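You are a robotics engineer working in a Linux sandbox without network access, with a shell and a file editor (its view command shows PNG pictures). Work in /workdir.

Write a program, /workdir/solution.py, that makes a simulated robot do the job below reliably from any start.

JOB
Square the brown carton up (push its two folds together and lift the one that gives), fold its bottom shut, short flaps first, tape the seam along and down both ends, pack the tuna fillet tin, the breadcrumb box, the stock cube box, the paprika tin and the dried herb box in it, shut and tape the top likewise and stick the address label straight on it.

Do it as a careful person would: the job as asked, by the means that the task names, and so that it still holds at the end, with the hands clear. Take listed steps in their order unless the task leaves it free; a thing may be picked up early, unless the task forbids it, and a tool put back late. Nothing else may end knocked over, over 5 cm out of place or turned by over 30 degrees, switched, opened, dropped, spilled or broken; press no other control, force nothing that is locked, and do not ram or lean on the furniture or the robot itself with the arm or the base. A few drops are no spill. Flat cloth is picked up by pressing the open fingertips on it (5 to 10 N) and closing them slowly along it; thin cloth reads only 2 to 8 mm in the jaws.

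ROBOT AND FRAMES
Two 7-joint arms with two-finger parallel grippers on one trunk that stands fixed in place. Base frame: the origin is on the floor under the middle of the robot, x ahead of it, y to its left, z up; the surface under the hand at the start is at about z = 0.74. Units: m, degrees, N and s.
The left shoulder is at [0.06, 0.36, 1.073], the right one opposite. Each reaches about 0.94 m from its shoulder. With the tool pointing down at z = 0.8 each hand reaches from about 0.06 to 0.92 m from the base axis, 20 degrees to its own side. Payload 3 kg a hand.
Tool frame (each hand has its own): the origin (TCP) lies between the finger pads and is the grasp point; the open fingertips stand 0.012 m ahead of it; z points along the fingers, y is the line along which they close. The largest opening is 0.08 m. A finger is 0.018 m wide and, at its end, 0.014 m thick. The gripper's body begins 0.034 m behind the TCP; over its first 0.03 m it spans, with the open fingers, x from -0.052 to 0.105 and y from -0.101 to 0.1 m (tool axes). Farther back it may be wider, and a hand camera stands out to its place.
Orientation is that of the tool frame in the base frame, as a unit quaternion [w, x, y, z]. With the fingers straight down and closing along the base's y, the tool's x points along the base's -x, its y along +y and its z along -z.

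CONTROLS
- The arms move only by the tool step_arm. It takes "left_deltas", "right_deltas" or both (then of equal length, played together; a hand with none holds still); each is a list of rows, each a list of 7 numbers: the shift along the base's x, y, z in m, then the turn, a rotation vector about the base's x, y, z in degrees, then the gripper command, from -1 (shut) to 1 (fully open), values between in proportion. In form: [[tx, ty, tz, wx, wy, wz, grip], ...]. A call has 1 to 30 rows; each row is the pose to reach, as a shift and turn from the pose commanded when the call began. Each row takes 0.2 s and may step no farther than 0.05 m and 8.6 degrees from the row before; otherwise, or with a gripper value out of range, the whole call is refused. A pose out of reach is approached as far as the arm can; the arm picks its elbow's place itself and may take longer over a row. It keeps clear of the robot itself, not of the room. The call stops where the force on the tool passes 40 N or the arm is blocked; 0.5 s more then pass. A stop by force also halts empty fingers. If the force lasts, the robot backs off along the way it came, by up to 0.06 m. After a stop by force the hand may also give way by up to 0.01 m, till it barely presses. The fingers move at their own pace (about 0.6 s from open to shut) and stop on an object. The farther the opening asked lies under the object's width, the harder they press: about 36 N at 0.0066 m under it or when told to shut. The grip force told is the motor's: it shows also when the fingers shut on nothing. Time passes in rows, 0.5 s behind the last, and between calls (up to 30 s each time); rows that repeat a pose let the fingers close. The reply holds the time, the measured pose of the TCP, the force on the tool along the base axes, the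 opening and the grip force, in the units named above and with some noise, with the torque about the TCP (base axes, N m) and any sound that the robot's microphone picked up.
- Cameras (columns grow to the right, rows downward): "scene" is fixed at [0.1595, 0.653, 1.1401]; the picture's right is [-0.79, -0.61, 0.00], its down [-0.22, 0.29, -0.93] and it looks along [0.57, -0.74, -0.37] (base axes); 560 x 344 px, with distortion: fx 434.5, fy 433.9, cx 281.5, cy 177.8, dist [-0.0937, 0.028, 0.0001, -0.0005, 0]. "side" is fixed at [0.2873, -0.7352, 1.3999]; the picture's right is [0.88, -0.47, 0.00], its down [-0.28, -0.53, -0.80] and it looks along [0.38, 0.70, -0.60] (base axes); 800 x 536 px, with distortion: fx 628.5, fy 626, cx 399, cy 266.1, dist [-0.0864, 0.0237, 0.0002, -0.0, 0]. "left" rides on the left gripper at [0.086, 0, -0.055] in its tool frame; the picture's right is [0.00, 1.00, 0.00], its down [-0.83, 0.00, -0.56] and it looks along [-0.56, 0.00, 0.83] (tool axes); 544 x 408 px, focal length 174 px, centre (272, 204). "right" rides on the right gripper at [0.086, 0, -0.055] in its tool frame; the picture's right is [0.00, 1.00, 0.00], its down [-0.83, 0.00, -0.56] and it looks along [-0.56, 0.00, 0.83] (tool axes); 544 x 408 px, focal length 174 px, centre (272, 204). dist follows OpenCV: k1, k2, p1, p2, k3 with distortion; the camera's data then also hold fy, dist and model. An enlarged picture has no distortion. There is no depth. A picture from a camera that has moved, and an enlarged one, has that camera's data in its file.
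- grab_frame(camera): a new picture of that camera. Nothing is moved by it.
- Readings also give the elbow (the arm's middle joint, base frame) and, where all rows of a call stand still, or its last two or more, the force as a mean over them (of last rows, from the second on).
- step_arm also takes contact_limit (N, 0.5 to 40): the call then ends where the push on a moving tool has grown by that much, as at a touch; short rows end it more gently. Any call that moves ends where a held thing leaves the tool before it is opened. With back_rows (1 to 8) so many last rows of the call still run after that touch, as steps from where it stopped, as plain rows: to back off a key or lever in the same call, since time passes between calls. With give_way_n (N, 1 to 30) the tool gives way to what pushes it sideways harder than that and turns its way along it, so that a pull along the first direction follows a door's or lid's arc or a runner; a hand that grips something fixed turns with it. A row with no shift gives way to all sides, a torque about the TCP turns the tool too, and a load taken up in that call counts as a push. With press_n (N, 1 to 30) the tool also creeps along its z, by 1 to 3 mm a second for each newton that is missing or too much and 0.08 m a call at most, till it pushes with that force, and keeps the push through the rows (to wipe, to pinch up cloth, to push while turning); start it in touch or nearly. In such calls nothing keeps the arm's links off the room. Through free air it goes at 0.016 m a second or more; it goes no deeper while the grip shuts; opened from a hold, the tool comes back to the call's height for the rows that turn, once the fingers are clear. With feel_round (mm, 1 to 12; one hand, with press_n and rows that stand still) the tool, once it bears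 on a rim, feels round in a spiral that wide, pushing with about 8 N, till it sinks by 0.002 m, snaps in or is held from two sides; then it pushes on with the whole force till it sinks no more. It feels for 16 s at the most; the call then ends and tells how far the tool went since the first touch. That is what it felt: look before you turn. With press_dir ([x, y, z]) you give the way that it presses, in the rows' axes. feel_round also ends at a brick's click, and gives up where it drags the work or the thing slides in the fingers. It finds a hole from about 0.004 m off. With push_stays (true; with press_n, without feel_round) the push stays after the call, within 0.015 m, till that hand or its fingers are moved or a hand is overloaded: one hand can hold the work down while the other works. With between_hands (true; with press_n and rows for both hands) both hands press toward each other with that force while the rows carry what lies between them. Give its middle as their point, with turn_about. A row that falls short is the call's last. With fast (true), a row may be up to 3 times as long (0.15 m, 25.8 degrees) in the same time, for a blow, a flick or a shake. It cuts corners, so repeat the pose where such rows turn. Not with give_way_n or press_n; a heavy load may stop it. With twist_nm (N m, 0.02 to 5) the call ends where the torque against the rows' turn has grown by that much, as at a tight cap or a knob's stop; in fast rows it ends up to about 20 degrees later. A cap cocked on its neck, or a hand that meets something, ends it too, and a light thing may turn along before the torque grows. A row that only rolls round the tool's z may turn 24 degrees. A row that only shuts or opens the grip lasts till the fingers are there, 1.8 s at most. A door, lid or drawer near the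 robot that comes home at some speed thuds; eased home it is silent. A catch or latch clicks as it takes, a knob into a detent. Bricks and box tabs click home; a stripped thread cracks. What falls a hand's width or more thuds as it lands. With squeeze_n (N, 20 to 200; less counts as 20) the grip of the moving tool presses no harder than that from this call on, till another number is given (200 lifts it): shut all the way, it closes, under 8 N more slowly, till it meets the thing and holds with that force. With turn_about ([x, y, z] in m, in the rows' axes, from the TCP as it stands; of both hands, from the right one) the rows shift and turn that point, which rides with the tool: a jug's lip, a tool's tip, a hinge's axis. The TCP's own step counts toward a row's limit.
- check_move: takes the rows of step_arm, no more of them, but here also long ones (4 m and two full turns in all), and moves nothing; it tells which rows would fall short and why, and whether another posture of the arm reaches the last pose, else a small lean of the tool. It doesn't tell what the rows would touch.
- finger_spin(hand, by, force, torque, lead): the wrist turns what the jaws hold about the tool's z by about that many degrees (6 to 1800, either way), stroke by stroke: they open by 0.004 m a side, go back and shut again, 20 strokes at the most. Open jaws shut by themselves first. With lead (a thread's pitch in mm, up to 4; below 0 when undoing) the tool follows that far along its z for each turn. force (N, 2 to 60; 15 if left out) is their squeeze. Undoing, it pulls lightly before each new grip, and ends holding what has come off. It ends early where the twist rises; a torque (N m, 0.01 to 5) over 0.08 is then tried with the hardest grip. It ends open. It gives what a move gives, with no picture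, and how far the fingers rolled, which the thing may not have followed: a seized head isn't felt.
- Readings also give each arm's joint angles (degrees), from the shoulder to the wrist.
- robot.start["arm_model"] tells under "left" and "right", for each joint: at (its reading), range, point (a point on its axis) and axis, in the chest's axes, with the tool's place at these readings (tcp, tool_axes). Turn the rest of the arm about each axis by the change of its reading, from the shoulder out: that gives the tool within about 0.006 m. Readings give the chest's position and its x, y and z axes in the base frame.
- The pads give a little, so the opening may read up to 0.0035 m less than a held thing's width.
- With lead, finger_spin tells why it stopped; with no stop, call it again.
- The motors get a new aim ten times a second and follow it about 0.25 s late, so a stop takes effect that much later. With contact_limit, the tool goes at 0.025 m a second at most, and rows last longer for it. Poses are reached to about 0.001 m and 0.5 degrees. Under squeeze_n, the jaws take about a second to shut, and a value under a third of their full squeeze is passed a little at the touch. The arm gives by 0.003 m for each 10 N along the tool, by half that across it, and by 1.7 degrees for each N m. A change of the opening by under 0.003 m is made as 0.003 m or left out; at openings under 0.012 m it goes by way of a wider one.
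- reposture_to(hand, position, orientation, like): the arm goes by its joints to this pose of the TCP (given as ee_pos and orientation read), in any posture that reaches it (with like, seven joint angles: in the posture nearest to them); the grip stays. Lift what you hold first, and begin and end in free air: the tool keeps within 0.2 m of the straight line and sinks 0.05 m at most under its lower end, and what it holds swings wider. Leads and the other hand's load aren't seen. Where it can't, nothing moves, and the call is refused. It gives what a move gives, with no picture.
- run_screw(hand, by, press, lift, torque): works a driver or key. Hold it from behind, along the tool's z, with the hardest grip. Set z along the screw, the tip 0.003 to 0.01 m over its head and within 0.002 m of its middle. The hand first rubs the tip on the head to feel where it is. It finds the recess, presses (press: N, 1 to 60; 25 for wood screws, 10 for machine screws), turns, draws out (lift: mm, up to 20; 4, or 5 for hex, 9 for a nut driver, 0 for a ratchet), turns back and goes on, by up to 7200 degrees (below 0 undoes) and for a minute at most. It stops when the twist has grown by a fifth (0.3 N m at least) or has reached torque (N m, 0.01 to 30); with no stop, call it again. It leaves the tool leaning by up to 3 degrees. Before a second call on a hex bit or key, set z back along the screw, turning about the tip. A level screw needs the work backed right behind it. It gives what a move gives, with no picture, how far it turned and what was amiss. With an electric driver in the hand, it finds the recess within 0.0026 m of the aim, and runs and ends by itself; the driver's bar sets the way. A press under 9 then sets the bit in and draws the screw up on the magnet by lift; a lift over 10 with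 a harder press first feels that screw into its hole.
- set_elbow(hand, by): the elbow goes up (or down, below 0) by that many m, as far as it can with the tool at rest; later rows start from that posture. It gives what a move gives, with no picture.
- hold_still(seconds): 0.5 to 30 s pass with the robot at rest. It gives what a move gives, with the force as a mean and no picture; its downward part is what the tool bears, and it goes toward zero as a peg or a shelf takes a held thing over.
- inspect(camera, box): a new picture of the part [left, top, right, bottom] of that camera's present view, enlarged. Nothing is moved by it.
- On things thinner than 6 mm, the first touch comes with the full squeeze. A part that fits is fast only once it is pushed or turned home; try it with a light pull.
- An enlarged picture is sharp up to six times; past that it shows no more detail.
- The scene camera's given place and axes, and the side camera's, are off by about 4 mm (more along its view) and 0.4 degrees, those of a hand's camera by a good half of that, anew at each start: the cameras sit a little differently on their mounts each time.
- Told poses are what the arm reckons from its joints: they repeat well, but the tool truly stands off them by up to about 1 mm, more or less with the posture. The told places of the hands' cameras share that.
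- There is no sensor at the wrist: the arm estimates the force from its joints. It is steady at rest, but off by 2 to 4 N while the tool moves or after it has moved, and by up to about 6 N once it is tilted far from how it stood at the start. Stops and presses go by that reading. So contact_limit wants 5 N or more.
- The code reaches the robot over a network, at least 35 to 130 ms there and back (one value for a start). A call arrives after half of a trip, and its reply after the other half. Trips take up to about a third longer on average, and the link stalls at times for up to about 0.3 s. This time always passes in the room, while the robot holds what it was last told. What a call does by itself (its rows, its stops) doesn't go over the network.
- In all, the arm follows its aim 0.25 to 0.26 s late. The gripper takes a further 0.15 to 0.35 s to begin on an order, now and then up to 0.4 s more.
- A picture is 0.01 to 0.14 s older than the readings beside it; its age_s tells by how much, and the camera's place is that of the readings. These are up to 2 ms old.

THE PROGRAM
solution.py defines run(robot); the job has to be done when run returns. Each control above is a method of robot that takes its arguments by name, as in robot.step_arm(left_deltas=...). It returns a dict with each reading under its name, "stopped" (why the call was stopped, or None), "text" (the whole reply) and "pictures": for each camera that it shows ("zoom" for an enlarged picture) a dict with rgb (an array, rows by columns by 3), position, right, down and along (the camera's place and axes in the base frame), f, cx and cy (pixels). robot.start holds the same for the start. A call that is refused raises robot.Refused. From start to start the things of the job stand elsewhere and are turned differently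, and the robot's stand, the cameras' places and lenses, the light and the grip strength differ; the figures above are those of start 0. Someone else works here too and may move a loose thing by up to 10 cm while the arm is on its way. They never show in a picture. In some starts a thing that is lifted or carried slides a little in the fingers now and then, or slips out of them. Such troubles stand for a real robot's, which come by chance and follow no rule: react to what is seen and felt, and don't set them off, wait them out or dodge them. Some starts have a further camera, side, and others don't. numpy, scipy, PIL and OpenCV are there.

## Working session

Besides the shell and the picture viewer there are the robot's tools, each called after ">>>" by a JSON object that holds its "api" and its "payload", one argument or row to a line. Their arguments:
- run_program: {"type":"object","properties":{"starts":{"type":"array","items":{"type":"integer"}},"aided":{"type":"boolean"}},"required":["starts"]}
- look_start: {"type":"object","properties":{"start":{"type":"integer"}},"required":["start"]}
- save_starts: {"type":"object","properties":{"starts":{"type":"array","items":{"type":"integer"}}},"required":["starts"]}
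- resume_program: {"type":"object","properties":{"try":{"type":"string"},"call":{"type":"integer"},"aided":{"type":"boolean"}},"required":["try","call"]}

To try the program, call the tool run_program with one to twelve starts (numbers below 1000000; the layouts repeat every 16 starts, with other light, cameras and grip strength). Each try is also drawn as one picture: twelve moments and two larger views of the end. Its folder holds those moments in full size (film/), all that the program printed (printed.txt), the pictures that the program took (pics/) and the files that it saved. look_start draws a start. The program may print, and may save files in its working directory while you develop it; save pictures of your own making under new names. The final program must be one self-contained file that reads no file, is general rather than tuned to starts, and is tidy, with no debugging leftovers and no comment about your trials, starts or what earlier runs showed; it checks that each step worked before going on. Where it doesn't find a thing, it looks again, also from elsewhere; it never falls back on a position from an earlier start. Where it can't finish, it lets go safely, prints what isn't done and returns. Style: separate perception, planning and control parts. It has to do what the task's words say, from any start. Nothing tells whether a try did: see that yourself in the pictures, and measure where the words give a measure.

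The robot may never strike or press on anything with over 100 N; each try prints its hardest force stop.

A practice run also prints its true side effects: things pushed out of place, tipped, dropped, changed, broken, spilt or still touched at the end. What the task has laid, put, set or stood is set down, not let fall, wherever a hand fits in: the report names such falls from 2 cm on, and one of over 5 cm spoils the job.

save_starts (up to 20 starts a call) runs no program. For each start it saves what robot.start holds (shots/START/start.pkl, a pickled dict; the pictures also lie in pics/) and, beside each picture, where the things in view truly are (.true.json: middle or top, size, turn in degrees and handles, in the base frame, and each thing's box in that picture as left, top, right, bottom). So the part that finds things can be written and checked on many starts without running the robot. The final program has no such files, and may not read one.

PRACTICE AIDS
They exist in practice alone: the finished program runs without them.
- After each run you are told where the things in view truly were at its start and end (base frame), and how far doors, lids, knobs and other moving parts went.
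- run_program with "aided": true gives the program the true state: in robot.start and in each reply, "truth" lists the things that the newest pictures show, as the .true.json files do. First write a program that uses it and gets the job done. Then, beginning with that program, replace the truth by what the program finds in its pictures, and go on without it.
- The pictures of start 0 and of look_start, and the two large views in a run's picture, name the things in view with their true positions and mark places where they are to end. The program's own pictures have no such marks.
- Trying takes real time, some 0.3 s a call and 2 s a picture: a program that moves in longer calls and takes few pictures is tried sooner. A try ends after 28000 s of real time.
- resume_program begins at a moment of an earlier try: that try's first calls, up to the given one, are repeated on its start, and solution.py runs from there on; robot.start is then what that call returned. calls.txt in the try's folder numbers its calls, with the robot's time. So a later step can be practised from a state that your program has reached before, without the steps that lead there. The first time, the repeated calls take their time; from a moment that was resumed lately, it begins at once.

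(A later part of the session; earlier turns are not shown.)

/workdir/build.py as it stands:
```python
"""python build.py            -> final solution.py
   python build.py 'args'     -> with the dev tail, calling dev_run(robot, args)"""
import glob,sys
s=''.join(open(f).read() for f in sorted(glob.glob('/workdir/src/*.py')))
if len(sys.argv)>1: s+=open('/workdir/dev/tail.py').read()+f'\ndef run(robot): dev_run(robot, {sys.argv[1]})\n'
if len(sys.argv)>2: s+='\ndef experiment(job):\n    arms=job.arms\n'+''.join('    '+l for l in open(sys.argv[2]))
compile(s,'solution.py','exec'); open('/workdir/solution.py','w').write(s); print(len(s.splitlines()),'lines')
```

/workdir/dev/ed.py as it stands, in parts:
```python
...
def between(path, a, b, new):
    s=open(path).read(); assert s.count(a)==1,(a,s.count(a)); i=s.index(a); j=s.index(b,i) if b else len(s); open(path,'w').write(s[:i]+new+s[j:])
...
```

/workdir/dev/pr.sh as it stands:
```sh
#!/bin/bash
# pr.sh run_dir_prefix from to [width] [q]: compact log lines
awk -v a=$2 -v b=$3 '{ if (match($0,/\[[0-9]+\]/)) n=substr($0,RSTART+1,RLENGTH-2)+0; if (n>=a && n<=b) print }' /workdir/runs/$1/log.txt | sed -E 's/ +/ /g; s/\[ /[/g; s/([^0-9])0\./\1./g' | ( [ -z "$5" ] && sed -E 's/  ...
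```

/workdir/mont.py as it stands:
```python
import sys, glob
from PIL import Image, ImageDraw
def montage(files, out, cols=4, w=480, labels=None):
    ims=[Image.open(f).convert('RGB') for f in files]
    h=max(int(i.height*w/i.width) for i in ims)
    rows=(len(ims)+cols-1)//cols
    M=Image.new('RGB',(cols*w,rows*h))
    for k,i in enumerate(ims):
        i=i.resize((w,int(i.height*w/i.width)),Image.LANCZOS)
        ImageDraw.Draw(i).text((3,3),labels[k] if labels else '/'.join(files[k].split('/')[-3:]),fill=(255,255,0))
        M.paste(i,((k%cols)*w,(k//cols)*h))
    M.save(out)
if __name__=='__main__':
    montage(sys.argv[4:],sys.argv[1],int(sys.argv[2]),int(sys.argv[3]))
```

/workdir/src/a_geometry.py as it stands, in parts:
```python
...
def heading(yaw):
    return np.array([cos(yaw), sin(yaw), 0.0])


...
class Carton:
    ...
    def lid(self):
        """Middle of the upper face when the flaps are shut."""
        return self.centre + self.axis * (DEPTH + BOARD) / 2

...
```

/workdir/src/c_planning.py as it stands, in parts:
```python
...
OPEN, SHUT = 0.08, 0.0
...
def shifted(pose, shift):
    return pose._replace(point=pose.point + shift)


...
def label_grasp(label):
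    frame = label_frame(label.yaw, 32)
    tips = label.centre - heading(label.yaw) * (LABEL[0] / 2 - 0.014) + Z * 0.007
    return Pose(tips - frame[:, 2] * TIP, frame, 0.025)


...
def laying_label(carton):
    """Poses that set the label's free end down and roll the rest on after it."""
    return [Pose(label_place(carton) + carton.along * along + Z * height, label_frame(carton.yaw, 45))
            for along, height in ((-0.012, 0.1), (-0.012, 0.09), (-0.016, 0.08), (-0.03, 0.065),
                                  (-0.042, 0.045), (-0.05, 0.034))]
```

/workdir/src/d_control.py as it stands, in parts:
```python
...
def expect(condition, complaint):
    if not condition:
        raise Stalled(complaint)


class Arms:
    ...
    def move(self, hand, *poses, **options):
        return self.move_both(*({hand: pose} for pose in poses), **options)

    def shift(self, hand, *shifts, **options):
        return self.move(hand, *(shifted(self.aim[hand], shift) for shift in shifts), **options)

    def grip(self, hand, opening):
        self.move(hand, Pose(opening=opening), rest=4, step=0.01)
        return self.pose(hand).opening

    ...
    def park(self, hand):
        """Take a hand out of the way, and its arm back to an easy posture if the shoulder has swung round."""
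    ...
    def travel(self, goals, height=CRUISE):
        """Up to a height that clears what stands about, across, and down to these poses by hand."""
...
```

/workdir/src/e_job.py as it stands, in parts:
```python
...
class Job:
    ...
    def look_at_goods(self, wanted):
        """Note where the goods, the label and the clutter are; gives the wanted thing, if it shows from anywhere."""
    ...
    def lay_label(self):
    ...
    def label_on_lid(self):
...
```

```bash
cd /workdir; ls runs/087_start0/pics | grep png; python mont.py v/a.png 3 520 runs/087_start0/pics/01[6-9]*.png runs/087_start0/pics/02*.png 2>&1 | tail -1
```

```text
000_left.png
000_right.png
000_scene.png
000_side.png
002_left.png
003_right.png
006_zoom.png
007_zoom.png
009_zoom.png
012_zoom.png
021_scene.png
023_scene.png
025_scene.png
028_zoom.png
FileNotFoundError: [Errno 2] No such file or directory: 'runs/087_start0/pics/01[6-9]*.png'
```

View /workdir/v/a.png

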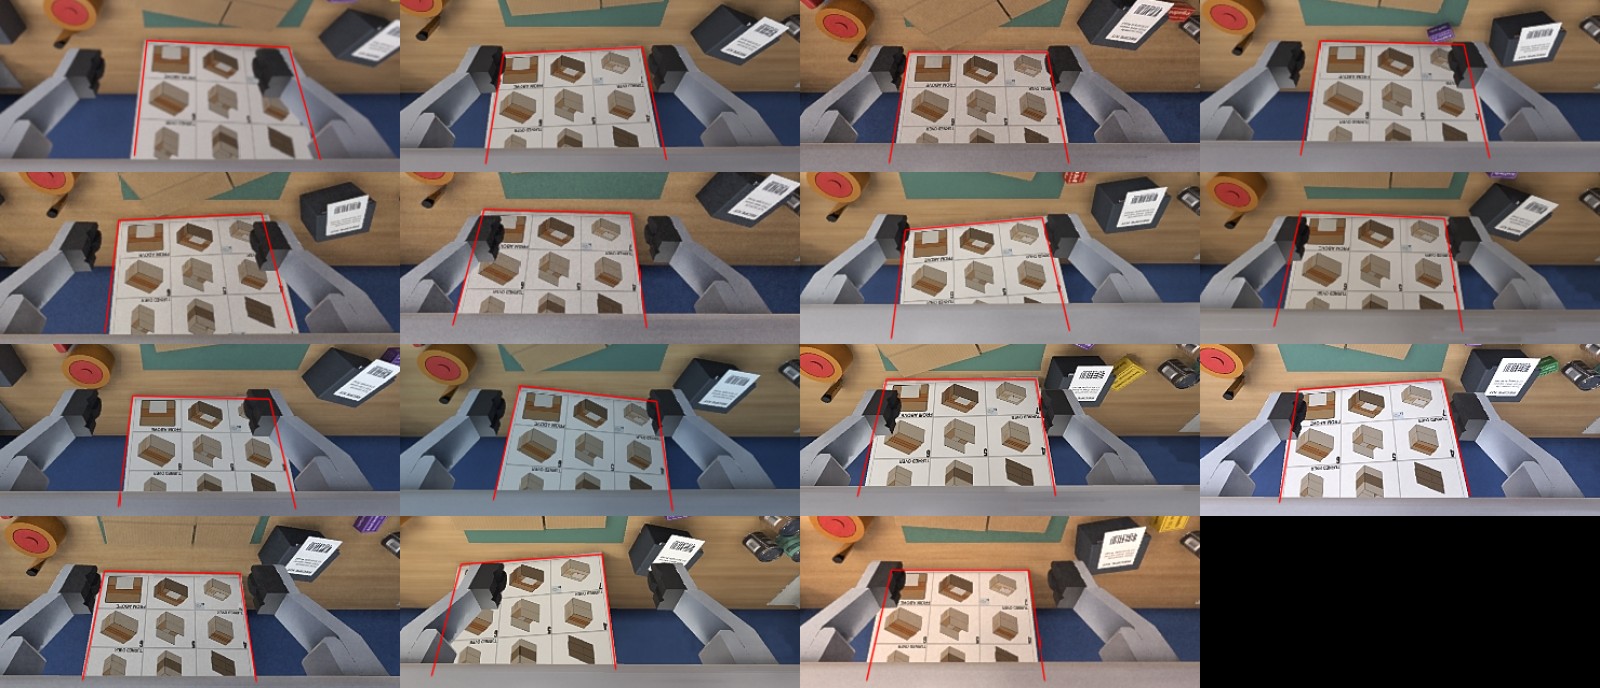

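```bash
cd /workdir; python mont.py v/a.png 2 560 runs/087_start0/pics/02*.png 2>&1 | tail -1
```

```text
(no output)
```

View /workdir/v/a.png

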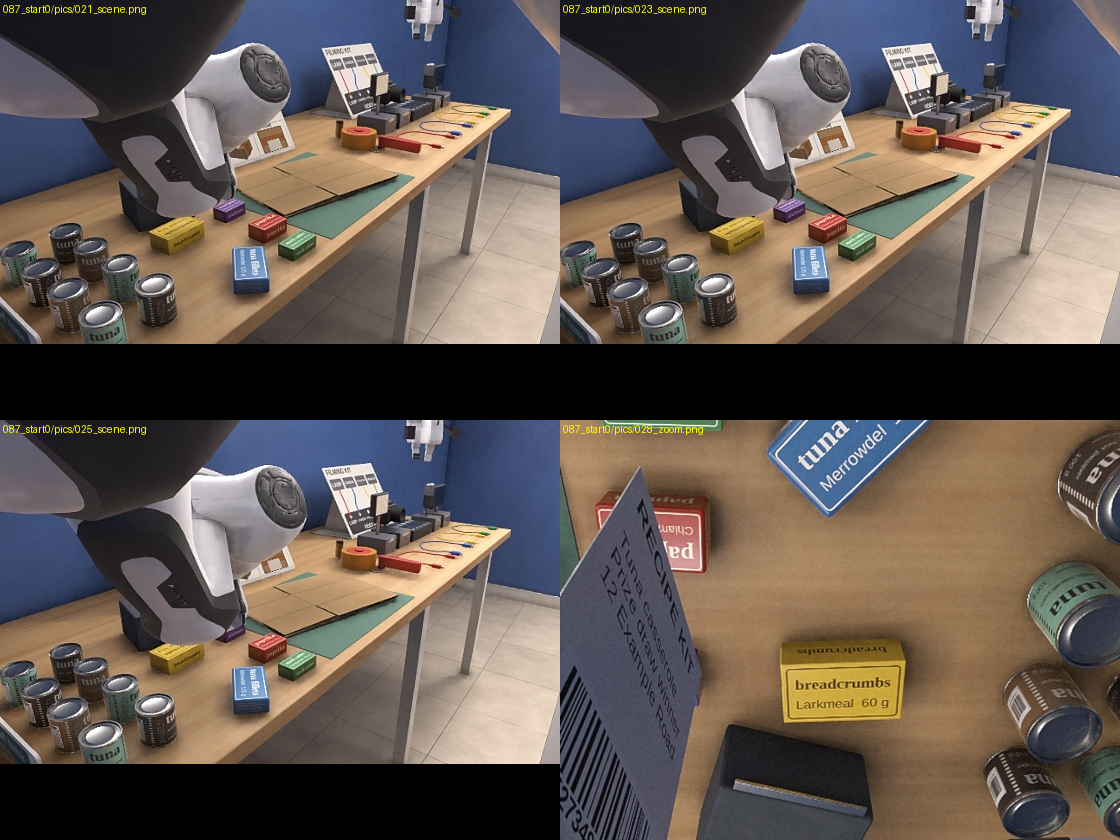

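```bash
cd /workdir; ls runs | tail -32 | tr '\n' ' '; for d in runs/085*; do echo "== $d"; cat $d/printed.txt | cut -c1-150 | head -12; done; tail -3 runs/085_start*/solution.py | grep "def run" | head -1; dev/pr.sh 081_start0 148 175 170; cat runs/081_start0/printed.txt | cut -c1-150
```

```text
083_start100 083_start102 083_start105 083_start107 083_start108 083_start109 083_start110 083_start98 084_start107 084_start108 084_start109 084_start110 084_start112 084_start116 085_start108 085_start109 085_start113 085_start114 085_start115 085_start117 085_start118 085_start119 086_start109 086_start114 086_start115 086_start118 086_start120 086_start121 086_start122 086_start123 087_start0 087_start12 == runs/085_start108
[542] FINISHED 542
== runs/085_start109
[106] Trying again: the tape gun has slipped.
[122] Could not shut and tape the bottom: the tape gun is not to be seen.
[137] Could not shut and tape the bottom: the tape gun is not to be seen.
[151] Could not shut and tape the bottom: the tape gun is not to be seen.
== runs/085_start113
[158] Trying again: the tape does not take.
[545] FINISHED 545
== runs/085_start114
[375] Could not shut and tape the top: a pose was not reached.
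[397] Could not shut and tape the top: a pose was not reached.
[526] FINISHED 526
== runs/085_start115
[320] Trying again: the fingers land on something.
[329] Could not pack the dried herb box: stopped in row 4 (right hand): the arm was blocked (hand on something outside); the commanded pose is now the
[344] Trying again: the fingers land on something.
[353] Could not pack the dried herb box: stopped in row 4 (right hand): the arm was blocked (hand on something outside); the commanded pose is now the
[368] Trying again: the fingers land on something.
[377] Could not pack the dried herb box: stopped in row 4 (right hand): the arm was blocked (hand on something outside); the commanded pose is now the
== runs/085_start117
[500] FINISHED 500
== runs/085_start118
[400] Trying again: stopped in row 9 (right hand): the arm was blocked; the commanded pose is now the measured one.
[407] Could not shut and tape the top: stopped in row 1 (left hand): the arm was blocked (forearm on the other arm); the commanded pose is now the mea
[555] FINISHED 555
== runs/085_start119
[468] FINISHED 468
 [148] roll R p[.773 -.221 1.08 ] F[0 2 -6] o22 g36 
 [149] roll R p[.771 -.22 1.079] F[1 2 -6] o22 g36 
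 [150] roll R p[.769 -.221 1.08 ] F[2 2 -8] o22 g36 
 [151] roll R p[.768 -.221 1.079] F[2 1 -7] o22 g36 
Trying again: the tape does not take.
 [152] put_gun_down R p[.769 -.42 1.2 ] F[1 4 -6] o22 g36 
 [153] put_gun_down R p[.738 -.424 1.19 ] F[0 3 -2] o0 g28 stopped in row 5 (right hand): the held thing left the tool; the commanded pose is now the
 [154] put_gun_down R p[.738 -.424 1.19 ] F[0 3 -2] o50 g0 
 [155] put_gun_down R p[.738 -.423 1.05 ] F[0 1 0] o50 g0 
 [156] locate R p[.637 -.393 1.11 ] F[2 1 -2] o80 g0 
 LOCATE [157] seen (.6371,-.2230) yaw .4 skew 90.3 flaps [90 89 90 83] s.88 | true (.6360,-.2235) yaw .0 skew 90.3 flaps [89 83 89 84]
 [158] search R p[.66 -.511 1.05 ] F[0 2 0] o80 g0 
 find_gun [159] None
 [160] search R p[.66 -.4 1.05] F[0 1 0] o80 g0 
 find_gun [161] None
 [162] search R p[.66 -.601 1.05 ] F[0 0 1] o80 g0 
 find_gun [163] None
 [164] search R p[.66 -.28 1.05] F[0 -1 -1] o80 g0 
 find_gun [165] None
Could not shut and tape the bottom: the tape gun is not to be seen.
 [166] let_go L p[.535 -.186 1.009] F[0 -2 -1] o60 g0 
 [167] let_go L p[.64 .619 1.09 ] F[-1 0 0] o60 g0 
 [168] let_go R p[.64 -.621 1.081] F[1 3 0] o80 g0 
 [169] locate L p[.637 -.054 1.121] F[-1 0 1] o80 g0 R p[.637 -.392 1.11 ] F[0 -1 0] o80 g0 
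 [172] locate L p[.637 .046 1.12 ] F[0 0 0] o80 g0 
 LOCATE [172] seen (.6364,-.2231) yaw .0 skew 90.0 flaps [-89 60 76 52] s.75 | true (.6355,-.2225) yaw 1.0 skew 89.9 flaps [87 52 87 52]
 [173] search R p[.66 -.51 1.05] F[1 1 1] o80 g0 
 find_gun [174] None
 [175] search R p[.66 -.4 1.05] F[0 -1 1] o80 g0 
[36] !! drop in stand_up 4 at [ 0.694 -0.279  1.033]
[39] Could not stand the carton on end: the held thing left the tool.
[116] !! drop in lay_tape 1 at [ 0.6   -0.434  1.12 ]
[117] Trying again: stopped in row 3 (left hand): the force on the tool passed its limit at 40 N (the readings are from after the stop); the commanded
[151] Trying again: the tape does not take.
[165] Could not shut and tape the bottom: the tape gun is not to be seen.
[180] Could not shut and tape the bottom: the tape gun is not to be seen.
[194] Could not shut and tape the bottom: the tape gun is not to be seen.tail: option used in invalid context -- 3
```

```bash
cd /workdir; cat > /tmp/e.py <<'EOF'
exec(open('/workdir/dev/ed.py').read())
between(E,'    def lay_label(self):','    def label_on_lid(self):','''    def lay_label(self):
        if self.label is None and self.label_on_lid():
            return
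        arms, carton, path = self.arms, self.carton, laying_label(self.carton)
        arms.park("right")
        if self.look_at_goods("label"):
            self.take_label()
        expect(self.label is None, "the label is not to be seen")      # once taken, it clings to a finger
        arms.travel({"left": shifted(path[0], Z * 0.04 - carton.along * 0.018)._replace(opening=SHUT)}, carton.lid[2] + 0.15)
        arms.move("left", *path, step=0.005)
        arms.grip("left", 0.012)
        arms.shift("left", -carton.along * 0.03, step=0.003)
        arms.shift("left", Z * 0.05 - carton.along * 0.06, step=0.01)
        expect(self.label_on_lid(), "the label does not lie on the carton")

    def take_label(self):
        arms, grasp, ahead = self.arms, label_grasp(self.label), heading(self.label.yaw)
        arms.travel({"left": shifted(grasp, Z * 0.06 - ahead * 0.08)})
        arms.move("left", shifted(grasp, -ahead * 0.04))
        arms.move("left", grasp, step=0.008, rest=1)
        arms.grip("left", SHUT)
        self.label = None
        arms.shift("left", Z * 0.01 - ahead * 0.02, Z * 0.04 - ahead * 0.05, Z * 0.1 - ahead * 0.1, step=0.006)

''')
EOF
cat dev/ed.py; python /tmp/e.py; sed -n '/def lay_label/,/def press_label/p' src/e_job.py; cat dev/ends.py | head -40
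```

```text
def sub(path, old, new):
    s=open(path).read(); assert s.count(old)==1,(path,old,s.count(old)); open(path,'w').write(s.replace(old,new))
def between(path, a, b, new):
    s=open(path).read(); assert s.count(a)==1,(a,s.count(a)); i=s.index(a); j=s.index(b,i) if b else len(s); open(path,'w').write(s[:i]+new+s[j:])
A,B,C,D,E=['/workdir/src/'+n for n in ('a_geometry.py','b_perception.py','c_planning.py','d_control.py','e_job.py')]
    def lay_label(self):
        if self.label is None and self.label_on_lid():
            return
        arms, carton, path = self.arms, self.carton, laying_label(self.carton)
        arms.park("right")
        if self.look_at_goods("label"):
            self.take_label()
        expect(self.label is None, "the label is not to be seen")      # once taken, it clings to a finger
        arms.travel({"left": shifted(path[0], Z * 0.04 - carton.along * 0.018)._replace(opening=SHUT)}, carton.lid[2] + 0.15)
        arms.move("left", *path, step=0.005)
        arms.grip("left", 0.012)
        arms.shift("left", -carton.along * 0.03, step=0.003)
        arms.shift("left", Z * 0.05 - carton.along * 0.06, step=0.01)
        expect(self.label_on_lid(), "the label does not lie on the carton")

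    def take_label(self):
        arms, grasp, ahead = self.arms, label_grasp(self.label), heading(self.label.yaw)
        arms.travel({"left": shifted(grasp, Z * 0.06 - ahead * 0.08)})
        arms.move("left", shifted(grasp, -ahead * 0.04))
        arms.move("left", grasp, step=0.008, rest=1)
        arms.grip("left", SHUT)
        self.label = None
        arms.shift("left", Z * 0.01 - ahead * 0.02, Z * 0.04 - ahead * 0.05, Z * 0.1 - ahead * 0.1, step=0.006)

    def label_on_lid(self):
        self.arms.park("left")
        for back in (0, 0.05):
            self.arms.travel({"right": above("right", self.carton.x - back, self.carton.y)})
            label = find_label(self.eyes.zoom("right", carton_strokes(self.carton)[:, 0]), self.carton.lid[2])
            if label:
                return label
        return None

    def press_label(self):
import pickle,sys
exec(open('/workdir/dev/data.py').read())
ims=[]
for r in sys.argv[1:]:
    D=pickle.load(open(f'/workdir/runs/{r}/data.pkl','rb'))
    row=[d['picture']['rgb'] for d in D if d['who']==['endcheck']][-4:]+[d['picture']['rgb'] for d in D if d['who'][-1:]==['stick_label']][-1:]
    ims+=[np.clip(255*(im/255.)**0.7,0,255).astype(np.uint8) for im in row]+[np.zeros_like(D[0]['picture']['rgb'])]*(5-len(row))
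sheet(ims,5,300)
```

```bash
cd /workdir; python build.py 'first=0,last=99'
```

```text
2161 lines
```

>>> {"api": "run_program", "payload": {
  "starts": [124,125,126,127,128,129,130,131,132,133,134,135]
}}

```text
start 124: the program ran to its end; ended at 1255 s after 584 calls; force stops 1, the hardest at 40 N; side effects: none; picture: runs/088_start124/film.png
truly, at the start (base frame, m): brown carton middle [0.678, -0.299, 0.744], turned -106.0 degrees; tuna fillet tin middle [0.596, 0.073, 0.753], turned -79.0 degrees; brown carton inside top [0.64, -0.288, 0.82], turned -106.0 degrees; breadcrumb box middle [0.712, 0.04, 0.756], turned 124.0 degrees; stock cube box middle [0.845, 0.116, 0.752], turned 122.0 degrees; paprika tin middle [0.572, -0.064, 0.755], turned 25.0 degrees; dried herb box middle [0.734, -0.083, 0.753], turned -177.0 degrees; address label middle [0.817, -0.008, 0.815], turned -91.0 degrees; slim sweet corn tuna can middle [0.688, 0.213, 0.768], turned -65.0 degrees; slim hot pepper tuna can middle [0.605, 0.213, 0.768], turned -65.0 degrees; slim sweet pepper tuna can middle [0.771, 0.213, 0.768], turned -125.0 degrees; slim sweet pepper tuna can middle [0.688, 0.295, 0.768], turned -45.0 degrees; slim sweet corn tuna can middle [0.605, 0.295, 0.768], turned -125.0 degrees; brown carton back bottom flap middle [0.555, -0.419, 0.753], turned to 0.0 degrees (shut 90.0, open 0.0); brown carton front bottom flap middle [0.598, -0.276, 0.744], turned to 0.0 degrees (shut 90.0, open 0.0); brown carton left bottom flap middle [0.611, -0.243, 0.75], turned to 0.0 degrees (shut 90.0, open 0.0)
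truly, at the end (base frame, m): brown carton middle [0.636, -0.231, 0.789], turned 1.0 degrees; tuna fillet tin middle [0.692, -0.306, 0.763], turned -178.0 degrees; brown carton inside top [0.637, -0.307, 0.75], turned 1.0 degrees; breadcrumb box middle [0.59, -0.308, 0.766], turned 1.0 degrees; stock cube box middle [0.64, -0.359, 0.757], turned -179.0 degrees; paprika tin middle [0.647, -0.317, 0.793], turned 91.0 degrees; dried herb box middle [0.638, -0.255, 0.758], turned -179.0 degrees; address label middle [0.634, -0.279, 0.837], turned -89.0 degrees; red tape gun middle [0.756, -0.662, 0.769], turned 20.0 degrees; stepped side middle [0.735, 0.46, 0.835], turned 0.0 degrees; brown carton back top flap middle [0.64, -0.346, 0.835], turned to 90.0 degrees (shut 90.0, open 0.0); stepped side middle [0.735, 0.415, 0.835], turned 0.0 degrees; brown carton back wall middle [0.64, -0.384, 0.789], turned to 90.9 degrees (shut 90.0, open 0.0); red plug middle [0.576, -0.825, 0.746], turned -90.0 degrees; panel rest middle [0.735, 0.415, 0.75], turned -90.0 degrees; header sign middle [0.735, 0.37, 0.778], turned -180.0 degrees
truly, parts that move: brown carton back bottom flap turns from 90 (shut) to 0 (open) degrees: 0 at the start, -87.8 to 90.3 on the way, 90 at the end; brown carton front bottom flap turns from 90 (shut) to 0 (open) degrees: 0 at the start, -88.7 to 90.3 on the way, 90 at the end; brown carton left bottom flap turns from 90 (shut) to 0 (open) degrees: 0 at the start, 0 to 120.1 on the way, 89.7 at the end; brown carton left wall turns from 90 (shut) to 0 (open) degrees: 2 at the start, 2 to 90 on the way, 89.1 at the end; brown carton back wall turns from 90 (shut) to 0 (open) degrees: 178 at the start, 45 to 178 on the way, 90.9 at the end; brown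 carton right wall turns from 90 (shut) to 0 (open) degrees: 2 at the start, 2 to 135 on the way, 89.1 at the end; brown carton back top flap turns from 90 (shut) to 0 (open) degrees: 0 at the start, -161.1 to 90.3 on the way, 90 at the end; brown carton right top flap turns from 90 (shut) to 0 (open) degrees: -0 at the start, -0 to 120.8 on the way, 90 at the end
[240] Trying again: stopped in row 4 (right hand): the held thing left the tool; the commanded pose is now the measured one.
[251] Trying again: stopped in row 5 (right hand): the held thing left the tool; the commanded pose is now the measured one.
[404] Trying again: stopped in row 1 (right hand): the force on the tool passed its limit at 40 N (the readings are from after the stop); the commanded pose is now the measured one.
[584] FINISHED 584

start 125: the program ran to its end; ended at 967 s after 472 calls; force stops 0; side effects: none; picture: runs/088_start125/film.png
truly, at the start (base frame, m): brown carton middle [0.752, -0.209, 0.744], turned -93.0 degrees; tuna fillet tin middle [0.575, 0.111, 0.753], turned -83.0 degrees; brown carton inside top [0.713, -0.207, 0.82], turned -93.0 degrees; breadcrumb box middle [0.672, 0.137, 0.756], turned -65.0 degrees; stock cube box middle [0.71, 0.022, 0.752], turned -50.0 degrees; paprika tin middle [0.608, -0.023, 0.755], turned 4.0 degrees; dried herb box middle [0.78, 0.153, 0.753], turned -176.0 degrees; address label middle [0.84, 0.002, 0.815], turned -101.0 degrees; brown carton back bottom flap middle [0.661, -0.354, 0.753], turned to 0.0 degrees (shut 90.0, open 0.0); brown carton front bottom flap middle [0.669, -0.205, 0.744], turned to 0.0 degrees (shut 90.0, open 0.0); brown carton left bottom flap middle [0.674, -0.17, 0.75],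 turned to 0.0 degrees (shut 90.0, open 0.0); brown carton right bottom flap middle [0.663, -0.39, 0.746], turned to -0.0 degrees (shut 90.0, open 0.0); slim hot pepper tuna can middle [0.605, 0.263, 0.768], turned -65.0 degrees; brown carton back wall middle [0.745, -0.359, 0.753], turned to 178.0 degrees (shut 90.0, open 0.0); brown carton left wall middle [0.754, -0.174, 0.75], turned to 2.0 degrees (shut 90.0, open 0.0); brown carton right wall middle [0.743, -0.394, 0.746], turned to 2.0 degrees (shut 90.0, open 0.0)
truly, at the end (base frame, m): brown carton middle [0.637, -0.215, 0.789], turned 0.0 degrees; tuna fillet tin middle [0.687, -0.29, 0.763], turned -179.0 degrees; brown carton inside top [0.638, -0.292, 0.75], turned 0.0 degrees; breadcrumb box middle [0.581, -0.291, 0.765], turned 0.0 degrees; stock cube box middle [0.635, -0.343, 0.757], turned 0.0 degrees; paprika tin middle [0.639, -0.3, 0.794], turned 90.0 degrees; dried herb box middle [0.633, -0.24, 0.758], turned -180.0 degrees; address label middle [0.636, -0.262, 0.837], turned -90.0 degrees; stepped side middle [0.735, 0.51, 0.835], turned 0.0 degrees; stepped side middle [0.735, 0.465, 0.835], turned 0.0 degrees; red tape gun middle [0.778, -0.63, 0.769], turned 8.0 degrees; header sign middle [0.735, 0.42, 0.778], turned -180.0 degrees; red plug middle [0.576, -0.775, 0.746], turned -90.0 degrees; panel rest middle [0.735, 0.465, 0.75], turned -90.0 degrees; brown carton back top flap middle [0.633, -0.33, 0.835], turned to 90.0 degrees (shut 90.0, open 0.0); brown carton back wall middle [0.633, -0.368, 0.789], turned to 87.9 degrees (shut 90.0, open 0.0)
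truly, parts that move: brown carton back bottom flap turns from 90 (shut) to 0 (open) degrees: 0 at the start, -87.5 to 90.3 on the way, 90 at the end; brown carton front bottom flap turns from 90 (shut) to 0 (open) degrees: 0 at the start, -89.1 to 90.3 on the way, 90 at the end; brown carton left bottom flap turns from 90 (shut) to 0 (open) degrees: 0 at the start, 0 to 119.5 on the way, 89.7 at the end; brown carton right bottom flap turns from 90 (shut) to 0 (open) degrees: -0 at the start, -0 to 120.6 on the way, 89.7 at the end; brown carton back wall turns from 90 (shut) to 0 (open) degrees: 178 at the start, 45 to 178 on the way, 87.9 at the end; brown carton left wall turns from 90 (shut) to 0 (open) degrees: 2 at the start, 2 to 92.4 on the way, 92.1 at the end; brown carton right wall turns from 90 (shut) to 0 (open) degrees: 2 at the start, 2 to 135 on the way, 92.1 at the end; brown carton right top flap turns from 90 (shut) to 0 (open) degrees: -0 at the start, -0 to 120.1 on the way, 89.9 at the end
[472] FINISHED 472

start 126: the program ran to its end; ended at 1018 s after 481 calls; force stops 0; side effects: none; picture: runs/088_start126/film.png
truly, at the start (base frame, m): brown carton middle [0.692, -0.336, 0.744], turned -90.0 degrees; tuna fillet tin middle [0.591, 0.018, 0.753], turned -126.0 degrees; brown carton inside top [0.652, -0.336, 0.82], turned -90.0 degrees; breadcrumb box middle [0.708, 0.046, 0.756], turned -103.0 degrees; stock cube box middle [0.546, -0.128, 0.752], turned -86.0 degrees; paprika tin middle [0.61, -0.102, 0.755], turned 83.0 degrees; dried herb box middle [0.75, -0.07, 0.753], turned -74.0 degrees; address label middle [0.838, -0.078, 0.815], turned -103.0 degrees; slim sweet corn tuna can middle [0.688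, 0.163, 0.768], turned -65.0 degrees; slim hot pepper tuna can middle [0.605, 0.163, 0.768], turned -65.0 degrees; slim sweet pepper tuna can middle [0.771, 0.163, 0.768], turned -125.0 degrees; slim sweet pepper tuna can middle [0.688, 0.245, 0.768], turned -45.0 degrees; slim sweet corn tuna can middle [0.605, 0.245, 0.768], turned -125.0 degrees; slim hot pepper tuna can middle [0.771, 0.245, 0.768], turned -45.0 degrees; slim hot pepper tuna can middle [0.854, 0.163, 0.768], turned -125.0 degrees; header sign middle [0.735, 0.32, 0.778], turned -180.0 degrees
truly, at the end (base frame, m): brown carton middle [0.633, -0.234, 0.789], turned 1.0 degrees; tuna fillet tin middle [0.686, -0.311, 0.763], turned -179.0 degrees; brown carton inside top [0.634, -0.311, 0.75], turned 1.0 degrees; breadcrumb box middle [0.577, -0.311, 0.765], turned 1.0 degrees; stock cube box middle [0.633, -0.362, 0.757], turned 0.0 degrees; paprika tin middle [0.637, -0.32, 0.794], turned 91.0 degrees; dried herb box middle [0.633, -0.259, 0.758], turned -180.0 degrees; address label middle [0.635, -0.284, 0.837], turned -90.0 degrees; red tape gun middle [0.707, -0.735, 0.769], turned 2.0 degrees; brown carton back top flap middle [0.633, -0.35, 0.835], turned to 90.0 degrees (shut 90.0, open 0.0); brown carton back wall middle [0.633, -0.388, 0.789], turned to 89.5 degrees (shut 90.0, open 0.0); stepped side middle [0.735, 0.41, 0.835], turned 0.0 degrees; stepped side middle [0.735, 0.365, 0.835], turned 0.0 degrees; brown carton right top flap middle [0.707, -0.31, 0.831], turned to 89.9 degrees (shut 90.0, open 0.0); brown carton left top flap middle [0.56, -0.312, 0.831], turned to 89.9 degrees (shut 90.0, open 0.0); red plug middle [0.576, -0.875, 0.746], turned -90.0 degrees
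truly, parts that move: brown carton left bottom flap turns from 90 (shut) to 0 (open) degrees: 0 at the start, 0 to 119.9 on the way, 89.7 at the end; brown carton front bottom flap turns from 90 (shut) to 0 (open) degrees: 0 at the start, -88.9 to 90.3 on the way, 90 at the end; brown carton left wall turns from 90 (shut) to 0 (open) degrees: 2 at the start, 2 to 90.7 on the way, 90.5 at the end; brown carton back bottom flap turns from 90 (shut) to 0 (open) degrees: 0 at the start, -87 to 90.3 on the way, 90 at the end; brown carton back wall turns from 90 (shut) to 0 (open) degrees: 178 at the start, 45 to 178 on the way, 89.5 at the end; brown carton right bottom flap turns from 90 (shut) to 0 (open) degrees: -0 at the start, -0 to 120.1 on the way, 89.7 at the end; brown carton right wall turns from 90 (shut) to 0 (open) degrees: 2 at the start, 2 to 135 on the way, 90.5 at the end; brown carton back top flap turns from 90 (shut) to 0 (open) degrees: 0 at the start, -161.8 to 90.3 on the way, 90 at the end
[481] FINISHED 481

start 127: the program ran to its end; ended at 1032 s after 495 calls; force stops 0; side effects: none; picture: runs/088_start127/film.png
truly, at the start (base frame, m): brown carton middle [0.701, -0.223, 0.744], turned -95.0 degrees; tuna fillet tin middle [0.57, 0.141, 0.753], turned -54.0 degrees; brown carton inside top [0.662, -0.22, 0.82], turned -95.0 degrees; breadcrumb box middle [0.76, 0.144, 0.756], turned 14.0 degrees; stock cube box middle [0.573, -0.025, 0.752], turned 66.0 degrees; paprika tin middle [0.655, -0.015, 0.755], turned 88.0 degrees; dried herb box middle [0.714, 0.023, 0.753], turned -86.0 degrees; address label middle [0.819, 0.014, 0.815], turned -77.0 degrees; slim hot pepper tuna can middle [0.605, 0.263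, 0.768], turned -65.0 degrees; slim sweet corn tuna can middle [0.688, 0.263, 0.768], turned -65.0 degrees; brown carton back bottom flap middle [0.604, -0.365, 0.753], turned to 0.0 degrees (shut 90.0, open 0.0); slim sweet corn tuna can middle [0.605, 0.345, 0.768], turned -125.0 degrees; brown carton front bottom flap middle [0.618, -0.216, 0.744], turned to 0.0 degrees (shut 90.0, open 0.0); brown carton left bottom flap middle [0.625, -0.181, 0.75], turned to 0.0 degrees (shut 90.0, open 0.0); brown carton right bottom flap middle [0.605, -0.4, 0.746], turned to -0.0 degrees (shut 90.0, open 0.0); slim sweet pepper tuna can middle [0.688, 0.345, 0.768], turned -45.0 degrees
truly, at the end (base frame, m): brown carton middle [0.636, -0.214, 0.789], turned 1.0 degrees; tuna fillet tin middle [0.689, -0.288, 0.763], turned 1.0 degrees; brown carton inside top [0.637, -0.291, 0.75], turned 1.0 degrees; breadcrumb box middle [0.579, -0.29, 0.765], turned -179.0 degrees; stock cube box middle [0.634, -0.342, 0.757], turned 0.0 degrees; paprika tin middle [0.639, -0.301, 0.794], turned 91.0 degrees; dried herb box middle [0.633, -0.239, 0.758], turned -179.0 degrees; address label middle [0.632, -0.262, 0.837], turned -90.0 degrees; stepped side middle [0.735, 0.51, 0.835], turned 0.0 degrees; red tape gun middle [0.733, -0.604, 0.769], turned 11.0 degrees; stepped side middle [0.735, 0.465, 0.835], turned 0.0 degrees; header sign middle [0.735, 0.42, 0.778], turned -180.0 degrees; red plug middle [0.575, -0.775, 0.746], turned -90.0 degrees; panel rest middle [0.735, 0.465, 0.75], turned -90.0 degrees; brown carton back top flap middle [0.632, -0.33, 0.835], turned to 90.1 degrees (shut 90.0, open 0.0); brown carton back wall middle [0.632, -0.368, 0.789], turned to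 87.7 degrees (shut 90.0, open 0.0)
truly, parts that move: brown carton back bottom flap turns from 90 (shut) to 0 (open) degrees: 0 at the start, -86.8 to 90.3 on the way, 90 at the end; brown carton front bottom flap turns from 90 (shut) to 0 (open) degrees: 0 at the start, -89 to 90.3 on the way, 90 at the end; brown carton left bottom flap turns from 90 (shut) to 0 (open) degrees: 0 at the start, 0 to 119.4 on the way, 89.7 at the end; brown carton right bottom flap turns from 90 (shut) to 0 (open) degrees: -0 at the start, -0 to 120.3 on the way, 89.7 at the end; brown carton back wall turns from 90 (shut) to 0 (open) degrees: 178 at the start, 45 to 178 on the way, 87.7 at the end; brown carton right wall turns from 90 (shut) to 0 (open) degrees: 2 at the start, 2 to 135 on the way, 92.3 at the end; brown carton left wall turns from 90 (shut) to 0 (open) degrees: 2 at the start, 2 to 92.4 on the way, 92.3 at the end; brown carton right top flap turns from 90 (shut) to 0 (open) degrees: -0 at the start, -0 to 120.5 on the way, 89.9 at the end
[495] FINISHED 495

start 128: the program ran to its end; ended at 999 s after 467 calls; force stops 0; side effects: none; picture: runs/088_start128/film.png
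truly, at the start (base frame, m): brown carton middle [0.739, -0.123, 0.744], turned -105.0 degrees; tuna fillet tin middle [0.571, 0.208, 0.753], turned 135.0 degrees; brown carton inside top [0.701, -0.113, 0.82], turned -105.0 degrees; breadcrumb box middle [0.733, 0.211, 0.756], turned 93.0 degrees; stock cube box middle [0.557, 0.097, 0.752], turned -92.0 degrees; paprika tin middle [0.637, 0.083, 0.755], turned -93.0 degrees; dried herb box middle [0.75, 0.07, 0.753], turned -89.0 degrees; address label middle [0.843, 0.168, 0.815], turned -107.0 degrees; brown carton back bottom flap middle [0.621, -0.247, 0.753], turned to 0.0 degrees (shut 90.0, open 0.0); brown carton right bottom flap middle [0.616, -0.282, 0.746], turned to -0.0 degrees (shut 90.0, open 0.0); brown carton front bottom flap middle [0.658, -0.102, 0.744], turned to 0.0 degrees (shut 90.0, open 0.0); brown carton back wall middle [0.702, -0.268, 0.753], turned to 178.0 degrees (shut 90.0, open 0.0); brown carton left bottom flap middle [0.671, -0.069, 0.75], turned to 0.0 degrees (shut 90.0, open 0.0); brown carton right wall middle [0.693, -0.302, 0.746], turned to 2.0 degrees (shut 90.0, open 0.0); brown carton left wall middle [0.748, -0.089, 0.75], turned to 2.0 degrees (shut 90.0, open 0.0); slim hot pepper tuna can middle [0.605, 0.363, 0.768], turned -65.0 degrees
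truly, at the end (base frame, m): brown carton middle [0.633, -0.118, 0.789], turned 2.0 degrees; tuna fillet tin middle [0.688, -0.193, 0.763], turned -178.0 degrees; brown carton inside top [0.636, -0.194, 0.75], turned 2.0 degrees; breadcrumb box middle [0.578, -0.196, 0.765], turned -178.0 degrees; stock cube box middle [0.634, -0.244, 0.757], turned 2.0 degrees; paprika tin middle [0.638, -0.204, 0.794], turned -88.0 degrees; dried herb box middle [0.63, -0.145, 0.758], turned 2.0 degrees; address label middle [0.634, -0.163, 0.837], turned -88.0 degrees; stepped side middle [0.735, 0.61, 0.835], turned 0.0 degrees; stepped side middle [0.735, 0.565, 0.835], turned 0.0 degrees; header sign middle [0.735, 0.52, 0.778], turned -180.0 degrees; red plug middle [0.576, -0.675, 0.746], turned -90.0 degrees; video lamp middle [0.815, -0.735, 0.842], turned -90.0 degrees; red tape gun middle [0.738, -0.531, 0.769], turned 2.0 degrees; panel rest middle [0.735, 0.565, 0.75], turned -90.0 degrees; slim sweet corn tuna can middle [0.605, 0.445, 0.768], turned -125.0 degrees
truly, parts that move: brown carton back bottom flap turns from 90 (shut) to 0 (open) degrees: 0 at the start, -87.2 to 90.3 on the way, 90 at the end; brown carton right bottom flap turns from 90 (shut) to 0 (open) degrees: -0 at the start, -0 to 120.7 on the way, 89.7 at the end; brown carton front bottom flap turns from 90 (shut) to 0 (open) degrees: 0 at the start, -88.8 to 90.3 on the way, 90 at the end; brown carton back wall turns from 90 (shut) to 0 (open) degrees: 178 at the start, 45 to 178 on the way, 88.3 at the end; brown carton left bottom flap turns from 90 (shut) to 0 (open) degrees: 0 at the start, 0 to 119.1 on the way, 89.7 at the end; brown carton right wall turns from 90 (shut) to 0 (open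) degrees: 2 at the start, 2 to 135 on the way, 91.7 at the end; brown carton left wall turns from 90 (shut) to 0 (open) degrees: 2 at the start, 2 to 91.9 on the way, 91.7 at the end; brown carton right top flap turns from 90 (shut) to 0 (open) degrees: -0 at the start, -0 to 119.6 on the way, 89.9 at the end
[467] FINISHED 467

start 129: the program ran to its end; ended at 1036 s after 491 calls; force stops 0; side effects: none; picture: runs/088_start129/film.png
truly, at the start (base frame, m): brown carton middle [0.673, -0.21, 0.744], turned -84.0 degrees; tuna fillet tin middle [0.571, 0.124, 0.753], turned -96.0 degrees; brown carton inside top [0.634, -0.214, 0.82], turned -84.0 degrees; breadcrumb box middle [0.705, 0.108, 0.756], turned -94.0 degrees; stock cube box middle [0.563, -0.001, 0.752], turned -91.0 degrees; paprika tin middle [0.633, 0.008, 0.755], turned -75.0 degrees; dried herb box middle [0.736, 0.013, 0.753], turned -85.0 degrees; address label middle [0.839, 0.1, 0.815], turned -114.0 degrees; slim hot pepper tuna can middle [0.605, 0.263, 0.768], turned -65.0 degrees; brown carton back bottom flap middle [0.605, -0.368, 0.753], turned to 0.0 degrees (shut 90.0, open 0.0); slim sweet corn tuna can middle [0.605, 0.345, 0.768], turned -125.0 degrees; slim sweet corn tuna can middle [0.688, 0.263, 0.768], turned -65.0 degrees; brown carton right bottom flap middle [0.612, -0.402, 0.746], turned to -0.0 degrees (shut 90.0, open 0.0); brown carton front bottom flap middle [0.59, -0.219, 0.744], turned to 0.0 degrees (shut 90.0, open 0.0); brown carton left bottom flap middle [0.59, -0.183, 0.75], turned to 0.0 degrees (shut 90.0, open 0.0); slim sweet pepper tuna can middle [0.688, 0.345, 0.768], turned -45.0 degrees
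truly, at the end (base frame, m): brown carton middle [0.637, -0.21, 0.789], turned 1.0 degrees; tuna fillet tin middle [0.689, -0.287, 0.763], turned -179.0 degrees; brown carton inside top [0.639, -0.287, 0.75], turned 1.0 degrees; breadcrumb box middle [0.587, -0.288, 0.766], turned 0.0 degrees; stock cube box middle [0.636, -0.339, 0.757], turned -179.0 degrees; paprika tin middle [0.64, -0.299, 0.793], turned -89.0 degrees; dried herb box middle [0.635, -0.236, 0.759], turned -178.0 degrees; address label middle [0.634, -0.263, 0.837], turned -94.0 degrees; red tape gun middle [0.703, -0.637, 0.769], turned 14.0 degrees; stepped side middle [0.735, 0.51, 0.835], turned 0.0 degrees; stepped side middle [0.735, 0.465, 0.835], turned 0.0 degrees; header sign middle [0.735, 0.42, 0.778], turned -180.0 degrees; red plug middle [0.576, -0.775, 0.746], turned -90.0 degrees; panel rest middle [0.735, 0.465, 0.75], turned -90.0 degrees; brown carton back top flap middle [0.634, -0.326, 0.835], turned to 90.0 degrees (shut 90.0, open 0.0); brown carton back wall middle [0.635, -0.364, 0.789], turned to 87.7 degrees (shut 90.0, open 0.0)
truly, parts that move: brown carton back bottom flap turns from 90 (shut) to 0 (open) degrees: 0 at the start, -86.8 to 90.3 on the way, 90 at the end; brown carton right bottom flap turns from 90 (shut) to 0 (open) degrees: -0 at the start, -0 to 119.9 on the way, 89.7 at the end; brown carton front bottom flap turns from 90 (shut) to 0 (open) degrees: 0 at the start, -88.3 to 90.3 on the way, 90 at the end; brown carton left bottom flap turns from 90 (shut) to 0 (open) degrees: 0 at the start, 0 to 118.3 on the way, 89.7 at the end; brown carton back wall turns from 90 (shut) to 0 (open) degrees: 178 at the start, 45 to 178 on the way, 87.7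 at the end; brown carton right wall turns from 90 (shut) to 0 (open) degrees: 2 at the start, 2 to 135 on the way, 92.3 at the end; brown carton left wall turns from 90 (shut) to 0 (open) degrees: 2 at the start, 2 to 92.4 on the way, 92.3 at the end; brown carton left top flap turns from 90 (shut) to 0 (open) degrees: 0 at the start, 0 to 119.1 on the way, 89.9 at the end
[455] Could not lay the label on the carton: the label does not lie on the carton.
[491] FINISHED 491

start 130: the program ran to its end; ended at 1022 s after 493 calls; force stops 0; side effects: none; picture: runs/088_start130/film.png
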